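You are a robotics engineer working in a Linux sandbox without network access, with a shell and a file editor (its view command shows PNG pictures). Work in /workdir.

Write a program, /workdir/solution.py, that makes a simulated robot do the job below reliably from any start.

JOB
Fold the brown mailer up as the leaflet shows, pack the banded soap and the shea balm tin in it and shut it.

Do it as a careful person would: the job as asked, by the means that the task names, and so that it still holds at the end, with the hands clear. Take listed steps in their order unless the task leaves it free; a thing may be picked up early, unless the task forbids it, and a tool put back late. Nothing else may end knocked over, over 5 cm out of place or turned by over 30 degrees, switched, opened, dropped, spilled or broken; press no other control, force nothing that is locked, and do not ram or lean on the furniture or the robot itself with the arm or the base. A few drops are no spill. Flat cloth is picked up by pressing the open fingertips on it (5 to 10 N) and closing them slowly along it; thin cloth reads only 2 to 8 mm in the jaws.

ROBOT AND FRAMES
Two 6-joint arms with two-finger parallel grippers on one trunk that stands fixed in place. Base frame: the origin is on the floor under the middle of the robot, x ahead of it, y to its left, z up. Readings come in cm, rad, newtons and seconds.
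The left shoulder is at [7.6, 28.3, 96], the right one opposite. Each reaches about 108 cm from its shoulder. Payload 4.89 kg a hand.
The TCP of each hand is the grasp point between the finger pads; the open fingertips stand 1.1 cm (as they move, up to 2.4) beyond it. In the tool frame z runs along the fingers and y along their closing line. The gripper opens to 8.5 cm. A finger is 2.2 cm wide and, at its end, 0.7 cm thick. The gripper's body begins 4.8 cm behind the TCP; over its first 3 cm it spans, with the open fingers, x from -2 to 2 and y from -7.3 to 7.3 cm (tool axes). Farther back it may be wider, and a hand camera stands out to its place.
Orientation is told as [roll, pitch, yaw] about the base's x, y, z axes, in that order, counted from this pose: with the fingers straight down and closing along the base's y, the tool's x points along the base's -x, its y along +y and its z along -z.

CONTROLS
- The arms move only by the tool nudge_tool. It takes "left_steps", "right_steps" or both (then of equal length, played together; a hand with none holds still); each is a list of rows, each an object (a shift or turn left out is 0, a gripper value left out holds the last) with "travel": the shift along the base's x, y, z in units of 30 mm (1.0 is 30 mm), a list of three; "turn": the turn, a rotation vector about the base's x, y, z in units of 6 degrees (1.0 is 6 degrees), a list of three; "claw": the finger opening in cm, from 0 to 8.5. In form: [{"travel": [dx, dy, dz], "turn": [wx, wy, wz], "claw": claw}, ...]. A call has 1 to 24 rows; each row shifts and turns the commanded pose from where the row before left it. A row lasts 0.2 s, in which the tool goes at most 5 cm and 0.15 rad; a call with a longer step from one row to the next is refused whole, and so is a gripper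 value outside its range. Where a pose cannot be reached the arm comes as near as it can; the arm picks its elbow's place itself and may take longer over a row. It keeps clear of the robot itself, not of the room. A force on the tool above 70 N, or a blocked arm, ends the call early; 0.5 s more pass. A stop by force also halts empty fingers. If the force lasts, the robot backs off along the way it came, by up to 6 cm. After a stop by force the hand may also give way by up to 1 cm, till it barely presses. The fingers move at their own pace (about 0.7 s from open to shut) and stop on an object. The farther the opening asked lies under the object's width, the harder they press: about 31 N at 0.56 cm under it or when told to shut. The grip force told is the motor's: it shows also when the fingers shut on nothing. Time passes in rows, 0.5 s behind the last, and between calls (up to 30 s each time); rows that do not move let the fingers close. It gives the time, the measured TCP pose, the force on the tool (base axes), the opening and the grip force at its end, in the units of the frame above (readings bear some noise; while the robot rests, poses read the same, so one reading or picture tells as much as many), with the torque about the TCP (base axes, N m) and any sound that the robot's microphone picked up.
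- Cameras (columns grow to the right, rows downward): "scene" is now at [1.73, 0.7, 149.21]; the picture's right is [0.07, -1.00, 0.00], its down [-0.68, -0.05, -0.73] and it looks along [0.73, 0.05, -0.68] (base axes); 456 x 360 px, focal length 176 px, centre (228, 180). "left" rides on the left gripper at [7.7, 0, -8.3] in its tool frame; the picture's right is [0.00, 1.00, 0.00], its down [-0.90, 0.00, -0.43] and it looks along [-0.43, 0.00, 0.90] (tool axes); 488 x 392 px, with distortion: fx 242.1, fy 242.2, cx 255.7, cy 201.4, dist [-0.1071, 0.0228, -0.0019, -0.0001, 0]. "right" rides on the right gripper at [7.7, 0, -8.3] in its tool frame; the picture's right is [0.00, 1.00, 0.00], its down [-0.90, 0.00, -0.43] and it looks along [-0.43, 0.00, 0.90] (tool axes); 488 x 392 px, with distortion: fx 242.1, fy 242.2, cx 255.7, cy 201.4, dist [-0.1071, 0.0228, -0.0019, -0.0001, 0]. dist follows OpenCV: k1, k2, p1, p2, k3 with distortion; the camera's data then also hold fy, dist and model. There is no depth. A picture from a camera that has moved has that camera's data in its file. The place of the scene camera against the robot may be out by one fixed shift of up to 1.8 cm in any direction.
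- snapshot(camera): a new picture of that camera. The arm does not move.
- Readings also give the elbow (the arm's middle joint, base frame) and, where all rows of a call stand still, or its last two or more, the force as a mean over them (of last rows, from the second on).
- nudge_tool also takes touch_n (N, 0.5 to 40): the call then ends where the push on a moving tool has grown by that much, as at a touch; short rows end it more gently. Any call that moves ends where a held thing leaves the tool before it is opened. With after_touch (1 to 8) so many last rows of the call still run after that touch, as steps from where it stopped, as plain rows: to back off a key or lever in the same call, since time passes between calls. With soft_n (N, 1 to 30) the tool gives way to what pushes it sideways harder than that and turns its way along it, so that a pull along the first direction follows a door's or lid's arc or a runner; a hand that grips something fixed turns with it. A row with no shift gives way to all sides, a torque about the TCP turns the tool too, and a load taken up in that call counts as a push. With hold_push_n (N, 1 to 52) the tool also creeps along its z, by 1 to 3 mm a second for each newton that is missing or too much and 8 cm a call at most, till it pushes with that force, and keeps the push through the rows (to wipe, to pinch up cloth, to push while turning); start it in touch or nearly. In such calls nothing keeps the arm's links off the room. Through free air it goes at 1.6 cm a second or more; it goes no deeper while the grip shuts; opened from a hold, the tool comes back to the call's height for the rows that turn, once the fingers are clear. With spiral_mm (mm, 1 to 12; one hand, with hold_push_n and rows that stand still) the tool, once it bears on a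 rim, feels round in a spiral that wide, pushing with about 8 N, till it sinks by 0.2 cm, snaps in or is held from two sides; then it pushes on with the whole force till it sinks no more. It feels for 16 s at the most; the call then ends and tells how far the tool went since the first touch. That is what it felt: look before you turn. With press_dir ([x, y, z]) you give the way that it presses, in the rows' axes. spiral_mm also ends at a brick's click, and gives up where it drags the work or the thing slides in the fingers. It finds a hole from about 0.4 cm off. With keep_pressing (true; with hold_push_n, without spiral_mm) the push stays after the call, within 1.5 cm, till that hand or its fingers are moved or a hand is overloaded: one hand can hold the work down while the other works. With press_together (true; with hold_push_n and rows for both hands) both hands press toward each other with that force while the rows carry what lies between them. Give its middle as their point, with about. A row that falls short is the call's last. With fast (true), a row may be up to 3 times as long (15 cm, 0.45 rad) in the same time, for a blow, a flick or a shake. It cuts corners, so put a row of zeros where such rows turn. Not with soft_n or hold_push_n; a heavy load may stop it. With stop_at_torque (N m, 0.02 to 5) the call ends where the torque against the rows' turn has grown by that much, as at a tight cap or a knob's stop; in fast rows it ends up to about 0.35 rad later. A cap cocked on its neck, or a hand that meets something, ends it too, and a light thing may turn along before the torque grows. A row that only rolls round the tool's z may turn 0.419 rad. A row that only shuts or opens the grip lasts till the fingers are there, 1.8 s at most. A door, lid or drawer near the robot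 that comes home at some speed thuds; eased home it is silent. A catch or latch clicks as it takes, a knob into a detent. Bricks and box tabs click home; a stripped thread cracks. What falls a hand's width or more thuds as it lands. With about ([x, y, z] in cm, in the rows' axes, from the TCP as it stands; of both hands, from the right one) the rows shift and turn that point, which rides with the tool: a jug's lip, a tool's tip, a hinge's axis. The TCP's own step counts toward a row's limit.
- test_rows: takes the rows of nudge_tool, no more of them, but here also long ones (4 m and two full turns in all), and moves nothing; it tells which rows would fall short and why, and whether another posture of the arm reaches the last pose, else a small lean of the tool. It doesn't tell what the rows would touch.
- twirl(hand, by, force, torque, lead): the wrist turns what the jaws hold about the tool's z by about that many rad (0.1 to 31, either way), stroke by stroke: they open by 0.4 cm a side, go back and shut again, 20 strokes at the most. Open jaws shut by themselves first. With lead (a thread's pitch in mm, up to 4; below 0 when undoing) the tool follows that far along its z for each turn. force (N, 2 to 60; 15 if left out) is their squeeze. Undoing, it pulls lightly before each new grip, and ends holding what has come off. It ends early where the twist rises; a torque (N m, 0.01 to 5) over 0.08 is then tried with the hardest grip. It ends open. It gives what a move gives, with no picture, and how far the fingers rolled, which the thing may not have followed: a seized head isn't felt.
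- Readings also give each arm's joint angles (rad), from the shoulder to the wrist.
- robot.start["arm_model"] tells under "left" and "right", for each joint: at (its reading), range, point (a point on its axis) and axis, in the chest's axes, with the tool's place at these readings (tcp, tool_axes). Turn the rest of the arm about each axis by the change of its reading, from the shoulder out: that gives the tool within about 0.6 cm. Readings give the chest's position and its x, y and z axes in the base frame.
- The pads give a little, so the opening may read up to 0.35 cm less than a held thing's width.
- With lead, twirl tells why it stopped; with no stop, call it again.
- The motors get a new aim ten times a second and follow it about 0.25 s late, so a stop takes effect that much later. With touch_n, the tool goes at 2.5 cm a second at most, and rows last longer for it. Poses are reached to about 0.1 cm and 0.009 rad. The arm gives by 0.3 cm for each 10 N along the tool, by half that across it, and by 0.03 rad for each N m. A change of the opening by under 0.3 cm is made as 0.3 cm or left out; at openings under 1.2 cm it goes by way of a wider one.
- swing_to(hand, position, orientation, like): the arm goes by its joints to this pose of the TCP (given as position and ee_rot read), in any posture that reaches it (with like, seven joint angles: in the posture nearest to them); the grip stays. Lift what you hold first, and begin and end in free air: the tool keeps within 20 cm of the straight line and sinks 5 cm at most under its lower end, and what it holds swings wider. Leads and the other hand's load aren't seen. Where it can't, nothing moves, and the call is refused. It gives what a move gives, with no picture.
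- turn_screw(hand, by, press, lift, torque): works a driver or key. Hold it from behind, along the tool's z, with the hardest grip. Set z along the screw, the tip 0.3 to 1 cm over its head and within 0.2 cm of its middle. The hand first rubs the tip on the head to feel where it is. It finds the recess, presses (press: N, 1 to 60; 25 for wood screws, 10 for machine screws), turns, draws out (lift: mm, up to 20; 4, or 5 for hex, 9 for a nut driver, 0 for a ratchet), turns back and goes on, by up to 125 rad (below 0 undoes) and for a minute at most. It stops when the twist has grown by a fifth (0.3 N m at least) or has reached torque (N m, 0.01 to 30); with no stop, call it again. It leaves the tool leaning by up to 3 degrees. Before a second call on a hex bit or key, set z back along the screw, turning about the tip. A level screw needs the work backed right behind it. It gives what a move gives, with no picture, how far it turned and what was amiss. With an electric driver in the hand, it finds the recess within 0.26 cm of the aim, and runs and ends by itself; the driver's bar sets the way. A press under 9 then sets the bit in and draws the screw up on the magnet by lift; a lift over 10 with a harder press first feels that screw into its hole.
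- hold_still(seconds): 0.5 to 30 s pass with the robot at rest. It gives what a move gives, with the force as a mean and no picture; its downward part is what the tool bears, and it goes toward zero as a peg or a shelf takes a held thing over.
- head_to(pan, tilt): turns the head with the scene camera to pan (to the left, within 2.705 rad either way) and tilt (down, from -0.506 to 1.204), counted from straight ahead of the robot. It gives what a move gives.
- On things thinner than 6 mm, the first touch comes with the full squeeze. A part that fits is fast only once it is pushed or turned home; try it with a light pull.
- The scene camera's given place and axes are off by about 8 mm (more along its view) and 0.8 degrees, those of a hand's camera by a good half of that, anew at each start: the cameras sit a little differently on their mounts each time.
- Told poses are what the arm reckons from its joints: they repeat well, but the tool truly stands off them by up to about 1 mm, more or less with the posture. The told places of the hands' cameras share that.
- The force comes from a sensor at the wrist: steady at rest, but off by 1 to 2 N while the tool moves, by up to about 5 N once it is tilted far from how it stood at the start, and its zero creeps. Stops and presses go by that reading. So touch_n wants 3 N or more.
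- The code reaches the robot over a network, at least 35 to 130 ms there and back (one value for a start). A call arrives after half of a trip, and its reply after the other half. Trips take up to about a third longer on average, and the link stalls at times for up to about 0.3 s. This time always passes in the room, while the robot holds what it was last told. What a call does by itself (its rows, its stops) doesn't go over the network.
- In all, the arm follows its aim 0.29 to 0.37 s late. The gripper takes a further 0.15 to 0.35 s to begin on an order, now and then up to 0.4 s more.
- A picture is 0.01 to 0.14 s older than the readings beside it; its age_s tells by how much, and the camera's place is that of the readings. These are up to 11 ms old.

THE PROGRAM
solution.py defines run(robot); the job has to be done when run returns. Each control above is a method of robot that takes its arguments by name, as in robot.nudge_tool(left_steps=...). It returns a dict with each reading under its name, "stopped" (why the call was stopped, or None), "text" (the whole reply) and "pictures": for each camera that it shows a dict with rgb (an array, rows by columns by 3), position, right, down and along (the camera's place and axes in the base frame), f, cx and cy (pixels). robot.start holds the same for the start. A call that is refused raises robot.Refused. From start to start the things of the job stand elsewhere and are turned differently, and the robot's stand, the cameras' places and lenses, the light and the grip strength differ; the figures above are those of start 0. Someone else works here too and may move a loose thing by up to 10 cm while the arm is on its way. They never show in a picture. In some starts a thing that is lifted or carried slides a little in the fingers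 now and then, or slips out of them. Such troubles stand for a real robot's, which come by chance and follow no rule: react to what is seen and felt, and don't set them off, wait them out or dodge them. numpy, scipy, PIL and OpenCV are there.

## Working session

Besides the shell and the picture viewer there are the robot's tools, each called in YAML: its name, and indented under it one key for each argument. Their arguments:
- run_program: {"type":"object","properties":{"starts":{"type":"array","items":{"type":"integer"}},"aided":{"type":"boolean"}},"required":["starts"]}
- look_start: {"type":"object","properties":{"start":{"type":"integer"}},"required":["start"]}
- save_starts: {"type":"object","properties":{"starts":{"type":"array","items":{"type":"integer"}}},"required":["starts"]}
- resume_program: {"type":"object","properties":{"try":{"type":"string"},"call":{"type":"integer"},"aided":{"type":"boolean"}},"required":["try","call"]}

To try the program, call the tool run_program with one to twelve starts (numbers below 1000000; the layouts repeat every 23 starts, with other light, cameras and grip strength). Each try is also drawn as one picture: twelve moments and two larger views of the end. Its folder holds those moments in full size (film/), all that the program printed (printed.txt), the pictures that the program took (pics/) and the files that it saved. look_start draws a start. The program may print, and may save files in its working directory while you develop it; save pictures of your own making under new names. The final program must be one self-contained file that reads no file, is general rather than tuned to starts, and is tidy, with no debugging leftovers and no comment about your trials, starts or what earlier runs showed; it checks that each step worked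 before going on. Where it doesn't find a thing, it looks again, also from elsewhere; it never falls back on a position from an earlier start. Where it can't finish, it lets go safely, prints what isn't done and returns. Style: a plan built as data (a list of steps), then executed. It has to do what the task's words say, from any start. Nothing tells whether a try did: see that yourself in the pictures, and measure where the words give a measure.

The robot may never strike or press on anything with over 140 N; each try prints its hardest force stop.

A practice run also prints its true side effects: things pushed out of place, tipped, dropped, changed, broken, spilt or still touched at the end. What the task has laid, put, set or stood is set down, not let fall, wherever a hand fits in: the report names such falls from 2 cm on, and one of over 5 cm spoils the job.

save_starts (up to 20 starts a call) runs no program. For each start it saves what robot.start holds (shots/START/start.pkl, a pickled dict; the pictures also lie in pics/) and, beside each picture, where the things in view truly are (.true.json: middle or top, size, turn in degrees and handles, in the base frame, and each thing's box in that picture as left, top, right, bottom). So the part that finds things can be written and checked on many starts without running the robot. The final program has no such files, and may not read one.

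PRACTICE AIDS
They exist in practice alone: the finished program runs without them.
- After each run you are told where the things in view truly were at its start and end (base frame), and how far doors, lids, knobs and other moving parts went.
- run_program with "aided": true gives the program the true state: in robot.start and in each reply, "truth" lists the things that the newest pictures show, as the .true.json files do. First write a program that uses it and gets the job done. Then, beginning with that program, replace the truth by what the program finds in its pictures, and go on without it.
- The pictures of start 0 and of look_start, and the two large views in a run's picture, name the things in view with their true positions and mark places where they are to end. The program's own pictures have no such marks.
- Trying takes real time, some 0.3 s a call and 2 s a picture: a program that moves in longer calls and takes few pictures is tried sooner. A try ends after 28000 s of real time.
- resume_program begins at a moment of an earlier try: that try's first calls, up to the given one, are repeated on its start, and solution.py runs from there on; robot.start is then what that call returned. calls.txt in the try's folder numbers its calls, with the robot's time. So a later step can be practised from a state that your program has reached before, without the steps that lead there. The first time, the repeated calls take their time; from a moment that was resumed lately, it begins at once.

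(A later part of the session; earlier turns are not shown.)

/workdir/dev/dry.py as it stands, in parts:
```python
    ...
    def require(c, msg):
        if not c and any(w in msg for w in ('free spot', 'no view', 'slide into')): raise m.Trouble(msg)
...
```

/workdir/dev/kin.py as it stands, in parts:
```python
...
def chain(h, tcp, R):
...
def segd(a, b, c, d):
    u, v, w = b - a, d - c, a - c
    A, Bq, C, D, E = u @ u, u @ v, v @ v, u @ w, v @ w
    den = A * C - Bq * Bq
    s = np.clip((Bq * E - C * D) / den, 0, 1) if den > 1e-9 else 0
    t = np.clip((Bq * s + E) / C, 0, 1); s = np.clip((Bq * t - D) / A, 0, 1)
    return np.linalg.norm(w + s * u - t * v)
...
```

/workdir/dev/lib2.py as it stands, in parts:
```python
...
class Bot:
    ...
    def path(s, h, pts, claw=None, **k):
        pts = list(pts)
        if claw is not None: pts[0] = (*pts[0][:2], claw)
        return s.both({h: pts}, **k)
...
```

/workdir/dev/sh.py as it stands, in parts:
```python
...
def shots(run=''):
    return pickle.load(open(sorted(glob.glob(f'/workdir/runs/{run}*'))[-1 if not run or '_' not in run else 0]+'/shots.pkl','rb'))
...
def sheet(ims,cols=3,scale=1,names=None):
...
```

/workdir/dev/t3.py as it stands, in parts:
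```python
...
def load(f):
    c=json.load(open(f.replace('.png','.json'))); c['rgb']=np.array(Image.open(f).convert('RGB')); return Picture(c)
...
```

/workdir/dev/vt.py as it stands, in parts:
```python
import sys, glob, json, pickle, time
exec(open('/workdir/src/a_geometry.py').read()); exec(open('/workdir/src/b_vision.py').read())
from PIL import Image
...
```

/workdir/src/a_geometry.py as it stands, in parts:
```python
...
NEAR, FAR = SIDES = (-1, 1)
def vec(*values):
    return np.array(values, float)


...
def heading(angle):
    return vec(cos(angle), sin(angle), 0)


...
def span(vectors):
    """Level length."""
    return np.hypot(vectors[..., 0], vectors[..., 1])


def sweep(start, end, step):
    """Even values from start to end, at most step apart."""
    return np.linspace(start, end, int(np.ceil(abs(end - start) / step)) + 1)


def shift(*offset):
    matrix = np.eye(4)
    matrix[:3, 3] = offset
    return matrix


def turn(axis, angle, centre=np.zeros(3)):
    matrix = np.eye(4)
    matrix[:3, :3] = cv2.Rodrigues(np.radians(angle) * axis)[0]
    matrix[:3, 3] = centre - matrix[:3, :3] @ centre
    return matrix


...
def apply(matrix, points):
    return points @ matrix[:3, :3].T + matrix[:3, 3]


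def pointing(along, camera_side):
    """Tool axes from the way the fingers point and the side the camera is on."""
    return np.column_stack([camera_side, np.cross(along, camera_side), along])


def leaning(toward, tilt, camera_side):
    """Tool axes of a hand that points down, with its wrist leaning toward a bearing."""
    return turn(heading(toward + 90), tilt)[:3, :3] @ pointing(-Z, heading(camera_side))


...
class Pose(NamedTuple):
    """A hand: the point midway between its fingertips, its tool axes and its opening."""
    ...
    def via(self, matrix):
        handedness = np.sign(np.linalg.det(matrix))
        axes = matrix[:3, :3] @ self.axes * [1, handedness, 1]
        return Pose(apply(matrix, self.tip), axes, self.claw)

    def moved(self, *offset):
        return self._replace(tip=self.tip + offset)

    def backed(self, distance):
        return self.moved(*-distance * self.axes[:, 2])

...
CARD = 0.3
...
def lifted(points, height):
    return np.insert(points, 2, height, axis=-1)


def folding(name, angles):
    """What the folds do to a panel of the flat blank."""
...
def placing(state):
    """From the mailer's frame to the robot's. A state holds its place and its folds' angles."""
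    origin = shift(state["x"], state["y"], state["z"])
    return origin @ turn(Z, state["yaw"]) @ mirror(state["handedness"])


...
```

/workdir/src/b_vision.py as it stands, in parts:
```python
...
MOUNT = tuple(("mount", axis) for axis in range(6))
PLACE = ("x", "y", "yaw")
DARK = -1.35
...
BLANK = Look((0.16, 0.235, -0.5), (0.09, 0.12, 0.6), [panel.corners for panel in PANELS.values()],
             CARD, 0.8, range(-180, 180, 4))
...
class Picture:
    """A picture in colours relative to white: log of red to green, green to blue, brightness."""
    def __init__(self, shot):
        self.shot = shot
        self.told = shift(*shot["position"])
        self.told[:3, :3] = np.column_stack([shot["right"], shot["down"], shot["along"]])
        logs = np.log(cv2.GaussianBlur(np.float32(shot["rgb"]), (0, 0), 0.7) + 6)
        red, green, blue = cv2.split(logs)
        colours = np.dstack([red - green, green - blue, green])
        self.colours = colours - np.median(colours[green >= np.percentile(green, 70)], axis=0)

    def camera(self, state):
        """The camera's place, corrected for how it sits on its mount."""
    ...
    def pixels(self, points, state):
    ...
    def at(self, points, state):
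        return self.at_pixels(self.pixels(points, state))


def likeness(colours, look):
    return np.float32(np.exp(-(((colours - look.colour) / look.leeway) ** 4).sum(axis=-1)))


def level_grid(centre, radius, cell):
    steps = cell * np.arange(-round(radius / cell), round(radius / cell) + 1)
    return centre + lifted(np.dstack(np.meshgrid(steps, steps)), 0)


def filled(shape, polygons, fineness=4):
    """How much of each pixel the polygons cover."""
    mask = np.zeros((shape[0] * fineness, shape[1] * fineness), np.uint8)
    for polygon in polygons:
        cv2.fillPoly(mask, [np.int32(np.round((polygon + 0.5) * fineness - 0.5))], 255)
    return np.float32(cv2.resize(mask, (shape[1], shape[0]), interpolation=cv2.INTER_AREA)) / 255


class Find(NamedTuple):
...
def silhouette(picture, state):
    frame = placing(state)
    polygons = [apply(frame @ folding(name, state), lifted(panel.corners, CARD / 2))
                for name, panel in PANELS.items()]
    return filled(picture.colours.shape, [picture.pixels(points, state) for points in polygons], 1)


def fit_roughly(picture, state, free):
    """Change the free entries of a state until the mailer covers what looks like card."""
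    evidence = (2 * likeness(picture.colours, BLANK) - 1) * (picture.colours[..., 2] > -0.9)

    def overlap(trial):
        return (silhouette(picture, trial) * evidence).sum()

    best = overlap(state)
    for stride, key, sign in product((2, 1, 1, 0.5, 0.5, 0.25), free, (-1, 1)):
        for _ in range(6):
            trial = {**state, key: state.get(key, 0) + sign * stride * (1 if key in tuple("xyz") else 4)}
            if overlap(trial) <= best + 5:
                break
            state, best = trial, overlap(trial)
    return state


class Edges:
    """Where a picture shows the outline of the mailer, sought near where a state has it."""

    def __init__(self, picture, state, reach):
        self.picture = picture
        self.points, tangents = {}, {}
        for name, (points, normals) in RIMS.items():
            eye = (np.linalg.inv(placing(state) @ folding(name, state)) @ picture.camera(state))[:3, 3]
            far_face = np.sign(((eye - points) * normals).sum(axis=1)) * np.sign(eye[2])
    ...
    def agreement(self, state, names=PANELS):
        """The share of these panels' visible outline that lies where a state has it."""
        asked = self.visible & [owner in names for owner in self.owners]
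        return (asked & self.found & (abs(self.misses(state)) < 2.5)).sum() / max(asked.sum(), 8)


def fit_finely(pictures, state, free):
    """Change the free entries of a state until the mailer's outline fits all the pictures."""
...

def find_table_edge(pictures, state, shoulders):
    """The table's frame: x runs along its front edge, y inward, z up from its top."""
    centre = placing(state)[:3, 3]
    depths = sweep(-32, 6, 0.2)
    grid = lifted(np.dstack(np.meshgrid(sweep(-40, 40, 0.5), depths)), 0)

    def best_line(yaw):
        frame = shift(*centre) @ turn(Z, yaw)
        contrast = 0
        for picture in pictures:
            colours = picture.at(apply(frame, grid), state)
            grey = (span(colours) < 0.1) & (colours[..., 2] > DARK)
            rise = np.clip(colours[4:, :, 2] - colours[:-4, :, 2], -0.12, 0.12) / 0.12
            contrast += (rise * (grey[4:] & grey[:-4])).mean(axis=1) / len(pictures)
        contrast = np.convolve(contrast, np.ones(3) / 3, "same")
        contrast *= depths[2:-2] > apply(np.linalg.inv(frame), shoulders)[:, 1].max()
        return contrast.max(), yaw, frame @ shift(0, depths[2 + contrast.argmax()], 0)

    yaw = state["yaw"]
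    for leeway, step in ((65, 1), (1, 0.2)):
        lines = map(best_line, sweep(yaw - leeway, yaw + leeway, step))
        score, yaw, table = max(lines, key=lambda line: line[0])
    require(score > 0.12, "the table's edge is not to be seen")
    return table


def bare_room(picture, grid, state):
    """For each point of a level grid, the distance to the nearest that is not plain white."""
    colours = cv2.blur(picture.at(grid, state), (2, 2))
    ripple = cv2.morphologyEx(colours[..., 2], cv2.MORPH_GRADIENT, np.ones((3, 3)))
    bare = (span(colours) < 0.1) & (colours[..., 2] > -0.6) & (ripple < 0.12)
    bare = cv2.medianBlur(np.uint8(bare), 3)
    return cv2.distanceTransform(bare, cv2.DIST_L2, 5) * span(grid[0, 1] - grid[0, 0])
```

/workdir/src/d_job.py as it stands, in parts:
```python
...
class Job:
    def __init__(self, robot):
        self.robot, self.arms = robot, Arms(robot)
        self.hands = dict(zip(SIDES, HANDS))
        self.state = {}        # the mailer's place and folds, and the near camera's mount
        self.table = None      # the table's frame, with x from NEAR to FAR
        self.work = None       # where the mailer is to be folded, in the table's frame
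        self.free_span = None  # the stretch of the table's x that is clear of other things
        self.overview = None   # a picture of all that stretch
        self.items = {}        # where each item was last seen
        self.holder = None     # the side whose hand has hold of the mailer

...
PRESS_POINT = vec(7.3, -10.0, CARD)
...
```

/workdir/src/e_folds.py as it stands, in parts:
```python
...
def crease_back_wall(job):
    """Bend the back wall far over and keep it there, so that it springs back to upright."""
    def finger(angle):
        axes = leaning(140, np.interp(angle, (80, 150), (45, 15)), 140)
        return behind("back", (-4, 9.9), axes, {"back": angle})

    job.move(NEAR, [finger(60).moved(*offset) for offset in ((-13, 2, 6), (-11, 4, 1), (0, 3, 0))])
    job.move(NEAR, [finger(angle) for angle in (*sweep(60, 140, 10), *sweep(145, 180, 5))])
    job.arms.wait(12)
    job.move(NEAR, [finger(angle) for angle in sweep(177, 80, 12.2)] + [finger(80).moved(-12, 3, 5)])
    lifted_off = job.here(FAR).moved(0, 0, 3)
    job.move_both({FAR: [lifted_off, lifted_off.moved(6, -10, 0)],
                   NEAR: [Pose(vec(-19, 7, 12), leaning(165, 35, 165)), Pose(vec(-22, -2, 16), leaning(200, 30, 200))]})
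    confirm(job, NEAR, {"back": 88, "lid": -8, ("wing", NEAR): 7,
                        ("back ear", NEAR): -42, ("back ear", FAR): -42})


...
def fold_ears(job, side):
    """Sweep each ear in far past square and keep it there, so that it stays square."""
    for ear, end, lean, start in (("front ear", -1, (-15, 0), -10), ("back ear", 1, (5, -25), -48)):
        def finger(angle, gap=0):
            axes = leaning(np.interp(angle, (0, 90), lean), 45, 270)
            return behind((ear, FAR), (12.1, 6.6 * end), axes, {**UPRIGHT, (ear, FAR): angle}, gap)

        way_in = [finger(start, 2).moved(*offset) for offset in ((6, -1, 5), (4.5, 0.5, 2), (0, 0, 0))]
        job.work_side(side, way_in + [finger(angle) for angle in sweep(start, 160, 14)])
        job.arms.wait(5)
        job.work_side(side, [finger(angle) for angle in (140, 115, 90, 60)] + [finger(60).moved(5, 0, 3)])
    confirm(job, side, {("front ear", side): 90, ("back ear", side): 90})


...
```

View /workdir/v/a.png

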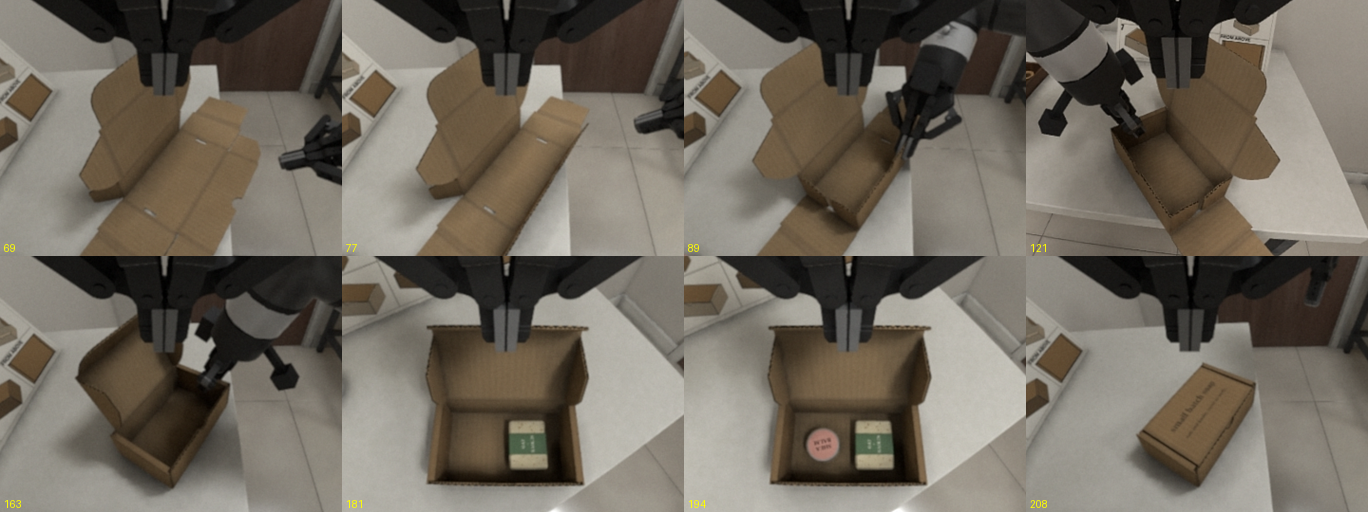

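```bash
cd /workdir && cat > /tmp/s4.py <<'E'
import sys; sys.path.insert(0,'/workdir/dev'); import kin
exec(open('/workdir/dev/sh.py').read())
d=pickle.loads(pickle.load(open('runs/045_start12/marks.pkl','rb'))[5])[2]; F=placing(d['state'])
print(-apply(np.linalg.inv(d['table'])@F,PRESS_POINT)[1])
ch=lambda h,p: kin.chain(h,p.via(F).tcp,p.via(F).axes)
fork=Pose(vec(-11, 16.3, CARD / 2), pointing(heading(0), heading(90))).backed(-1.5).via(folding(("wing", NEAR), {("wing", NEAR): 40})).moved(0,0,3.2)
a,b=ch('left',Pose(vec(7,-9.3,0.9),leaning(-60,50,-60))),ch('right',fork)
print(round(a['slack'],1),a['q4'],a['q6'],a['sing'],[(round(float(g),1),i,j) for g,i,j in sorted((kin.segd(p[0],p[1],q[0],q[1])-p[2]-q[2],i,j) for i,p in a['caps'].items() for j,q in b['caps'].items())[:3]])
for k in ('upper','elbow','fore','w1','w2','cam'): print(k,a['caps'][k])
sheet([np.array(Image.open(f'runs/045_start12/film/{f}')) for f in ('09_102s.png','10_108s.png')],2,1)
E
python3 /tmp/s4.py; sed -n 41,47p runs/045_start12/calls.txt
```

```text
3.212245184857167
27.1 3.4561547338059198 0.36682181942495495 66.85702093686795 [(7.3, 'w2', 'upper'), (7.3, 'w3', 'upper'), (12.3, 'body', 'upper')]
upper (array([-6.1 , 35.37, 96.  ]), array([ 10.87,   4.39, 119.63]), 5)
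elbow (array([ 20.6 ,   9.72, 119.63]), array([ 10.08,   3.96, 119.63]), 5.5)
fore (array([ 22.36,  10.68, 119.63]), array([31.09, -5.26, 84.9 ]), 3.8)
w1 (array([32.84, -4.3 , 84.9 ]), array([ 20.57, -11.02,  84.9 ]), 4)
w2 (array([ 19.62, -10.75,  84.19]), array([ 23.65, -18.1 ,  92.77]), 4)
cam (array([ 28.42, -20.49,  77.03]), array([ 30.47, -21.7 ,  79.86]), 2.5)
41 96.4 s nudge_tool
42 98.2 s nudge_tool
43 100.3 s nudge_tool
44 101.8 s nudge_tool
45 103.8 s nudge_tool
46 106.5 s nudge_tool
47 108.0 s nudge_tool
```

View /workdir/v/a.png

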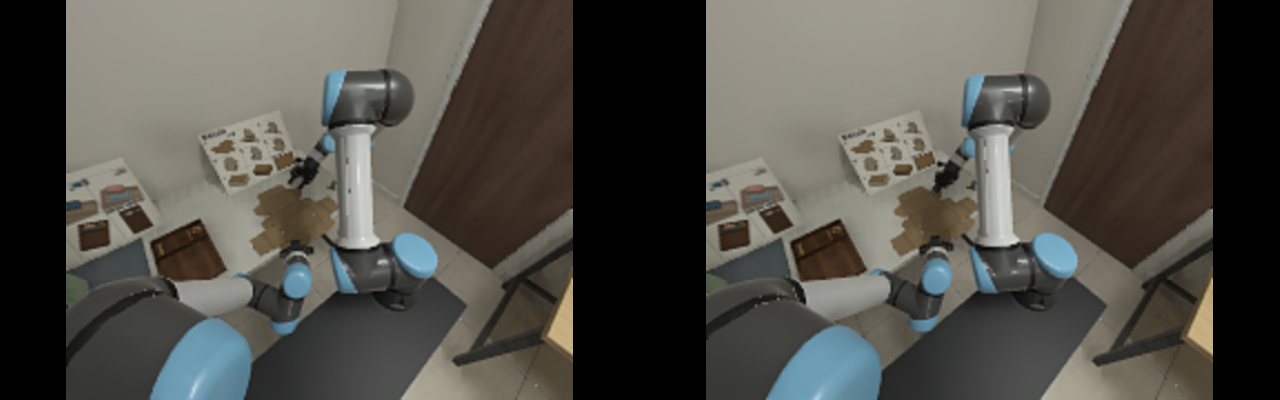

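```bash
cd /workdir && python3 - <<'E'
exec(open('dev/sh.py').read())
st=pickle.load(open('shots/12/start.pkl','rb')); p=Picture(st['pictures']['scene']); im=cv2.resize(np.ascontiguousarray(p.shot['rgb']),None,fx=3,fy=3,interpolation=cv2.INTER_CUBIC)
def P(*q): return tuple(int(v) for v in p.pixels(vec(*q),{})*3+1)
for z in (70,75,80,85,90): cv2.circle(im,P(6,-42,z),2,(255,255,0),-1); cv2.putText(im,str(z),np.add(P(6,-42,z),(30,3)),0,0.4,(255,255,0))
for x,c in ((20,(255,0,0)),(25,(0,255,0))): cv2.line(im,P(x,-60,78),P(x,20,78),c,1)
Image.fromarray(im[560:,450:1150]).save('v/a.png')
E
```

```text
(no output)
```

View /workdir/v/a.png

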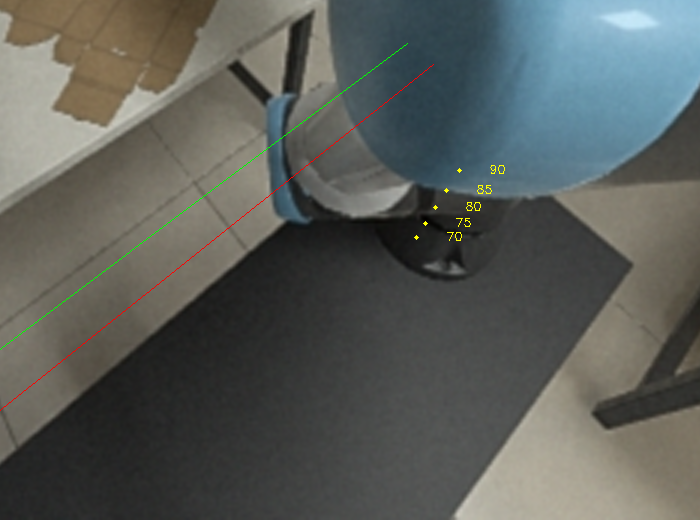

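```bash
cd /workdir
python3 - <<'E'
def sub(path, pairs):
    s=open(path).read()
    for a,b in pairs:
        if isinstance(a,tuple):
            i=s.index(a[0]); j=s.index(a[1],i) if a[1] else len(s); s=s[:i]+b+s[j:]
        else:
            assert s.count(a)==1,(a,s.count(a)); s=s.replace(a,b)
    open(path,'w').write(s)
import inspect
open('dev/ed.py','w').write('''def sub(path, *pairs):
    path='/workdir/'+path; s=open(path).read()
    for a,b in pairs:
        if isinstance(a,tuple):
            assert s.count(a[0])==1,(a,s.count(a[0])); i=s.index(a[0]); j=s.index(a[1],i) if a[1] else len(s); s=s[:i]+b+s[j:]
        else:
            assert s.count(a)==1,(a,s.count(a)); s=s.replace(a,b)
    open(path,'w').write(s)
''')
sub('src/b_vision.py',[
(("def fit_roughly(","class Edges"),'''def overlap(picture, state):
    """Of the pixels that the mailer would cover, how many more look like card than do not."""
    return (silhouette(picture, state) * picture.card).sum()


def fit_roughly(picture, state, free):
    """Change the free entries of a state until the mailer covers what looks like card."""
    best = overlap(picture, state)
    for stride, key, sign in product((2, 2, 1, 1, 0.5, 0.5, 0.25), free, (-1, 1)):
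        step = sign * stride * (1 if key in tuple("xyz") else 4)
        for _ in range(6):
            trial = {**state, key: state[key] + step}
            score = overlap(picture, trial)
            if score <= best + 5:
                break
            state, best = trial, score
    return state


def seen_angle(picture, state, fold):
    """The angle of a fold that suits the picture best; of equals, the nearest to the state's."""
    def score(angle):
        return overlap(picture, {**state, fold: angle}) - abs(angle - state[fold])

    return max(range(-48, 111, 3), key=score)


'''),
('''        self.colours = colours - np.median(colours[green >= np.percentile(green, 70)], axis=0)
''','''        self.colours = colours - np.median(colours[green >= np.percentile(green, 70)], axis=0)
        self.card = (2 * likeness(self.colours, BLANK) - 1) * (self.colours[..., 2] > -0.9)
'''),
(("def find_table_edge(","def bare_room"),'''def brightening(picture, grid, state):
    """For each row of a grid, how far along it darker grey before it meets lighter grey after it."""
    colours = picture.at(grid, state)
    grey = (span(colours) < 0.1) & (colours[..., 2] > DARK)
    rise = np.clip(colours[4:, :, 2] - colours[:-4, :, 2], -0.12, 0.12) / 0.12
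    return np.pad((rise * (grey[4:] & grey[:-4])).mean(axis=1), 2)


def find_table_edge(pictures, state, shoulders):
    """The table's frame: x runs along its front edge, y inward, z up from its top."""
    centre = placing(state)[:3, 3]
    depths = sweep(-32, 6, 0.2)
    grid = level_mesh(sweep(-40, 40, 0.5), depths)

    def best_line(yaw):
        frame = shift(*centre) @ turn(Z, yaw)
        contrast = np.mean([brightening(each, apply(frame, grid), state) for each in pictures], axis=0)
        contrast = np.convolve(contrast, np.ones(3) / 3, "same")
        contrast *= depths > apply(np.linalg.inv(frame), shoulders)[:, 1].max()
        return contrast.max(), yaw, frame @ shift(0, depths[contrast.argmax()], 0)

    yaw = state["yaw"]
    for leeway, step in ((65, 1), (1, 0.2)):
        lines = map(best_line, sweep(yaw - leeway, yaw + leeway, step))
        score, yaw, table = max(lines, key=lambda line: line[0])
    require(score > 0.12, "the table's edge is not to be seen")
    return table


'''),
(("def level_grid(","def filled"),'''def level_mesh(xs, ys):
    return lifted(np.dstack(np.meshgrid(xs, ys)), 0)


def level_grid(centre, radius, cell):
    steps = cell * np.arange(-round(radius / cell), round(radius / cell) + 1)
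    return centre + level_mesh(steps, steps)


''')])
E
cat > /tmp/t.py <<'E'
exec(open('/workdir/dev/sh.py').read())
for run in ('045_start21','045_start12','045_start4','045_start7','045_start9','045_start23'):
    d=pickle.loads(pickle.load(open(f'runs/{run}/marks.pkl','rb'))[2])[2]; p=Picture(d['overview'])
    xs=sweep(-50,50,0.5); g=level_mesh(xs,sweep(2,36,0.5)).swapaxes(0,1); r=-np.sign(xs)*brightening(p,apply(d['table'],g),d['state'])
    print(run,[(float(xs[i]),round(float(r[i]),2)) for i in range(3,len(r)-3) if r[i]>0.3 and i-3+r[i-3:i+4].argmax()==i])
FO=[{"back": 95, "lid": -8, ("wing", NEAR): 8,("back ear", NEAR): -44, ("back ear", FAR): -44},{"front":72},{("front ear", -1): 90, ("back ear", -1): 90},{("front ear", 1): 90, ("back ear", 1): 90},{"lid":-25,"tuck":60,("wing",-1):92},{"lid":90,"tuck":90}]
for run in ('044_start8','045_start9','045_start23'):
    S=[s for s in shots(run) if any('confirm' in w for w in s['who'])]
    for s,f in list(zip(S,FO))+[(S[0],{**FO[0],**FO[1]}),(S[1],{**FO[1],**FO[2]}),(S[2],{**FO[2],**FO[4]}),(S[3],{**FO[3],("wing",1):92}),(S[4],{"tuck":60,"lid":90})]:
        p=Picture(s['shot']); st={k:v for k,v in {**s['state'],**f}.items() if s['near'] or k not in MOUNT}
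        st=fit_finely([p],fit_roughly(p,st,PLACE),PLACE)
        print(s['n'],[seen_angle(p,st,k) for k in f],'%.2f'%Edges(p,st,3).agreement(st),'%.1f'%np.hypot(st['x']-s['state']['x'],st['y']-s['state']['y']),end=' | ')
    print()
E
python3 /tmp/t.py
```

```text
045_start21 [(-46.0, 1.0), (20.0, 0.67)]
045_start12 [(-36.0, 1.0), (30.0, 0.9)]
045_start4 [(-42.5, 0.94), (23.0, 1.0), (39.0, 0.7), (44.0, 0.53)]
045_start7 [(-26.0, 0.94), (25.5, 0.36), (39.0, 1.0)]
045_start9 [(-31.0, 0.93), (33.5, 1.0), (46.5, 0.76)]
045_start23 [(-33.0, 0.94), (32.0, 1.0), (45.5, 0.79)]
89 [96, -6, 12, -48, -45] 0.95 0.3 | 97 [72] 0.76 0.1 | 109 [90, 90] 0.77 0.2 | 141 [90, 90] 0.85 0.9 | 183 [-24, 63, 93] 0.92 0.4 | 228 [90, 90] 0.96 0.1 | 89 [96, -6, 12, -48, -45, 9] 0.69 0.3 | 97 [72, 90, 90] 0.67 0.1 | 109 [90, 90, -45, 24, 24] 0.67 0.1 | 141 [90, 90, 6] 0.70 0.9 | 183 [45, 108] 0.55 17.6 | 
66 [96, -6, 12, -48, -45] 0.95 0.2 | 74 [72] 0.77 0.0 | 86 [90, 90] 0.84 0.3 | 119 [90, 90] 0.87 0.6 | 161 [-24, 60, 93] 0.85 0.2 | 206 [90, 90] 0.83 0.1 | 66 [96, -9, 12, -48, -45, 9] 0.68 0.3 | 74 [72, 90, 90] 0.68 0.1 | 86 [90, 90, -45, 24, 21] 0.64 0.2 | 119 [90, 90, 0] 0.74 0.6 | 161 [39, 108] 0.57 16.5 | 
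69 [96, -6, 9, -48, -45] 0.96 0.3 | 77 [75] 0.71 0.1 | 89 [90, 90] 0.89 0.1 | 121 [90, 90] 0.65 0.4 | 163 [-21, 60, 93] 0.83 0.2 | 208 [90, 90] 0.97 0.1 | 69 [96, -6, 9, -48, -45, 12] 0.72 0.4 | 77 [72, 90, 90] 0.64 0.1 | 89 [90, 90, -42, 30, 27] 0.66 0.1 | 121 [90, 90, -18] 0.58 0.5 | 163 [60, 90] 0.48 12.8 | 
```

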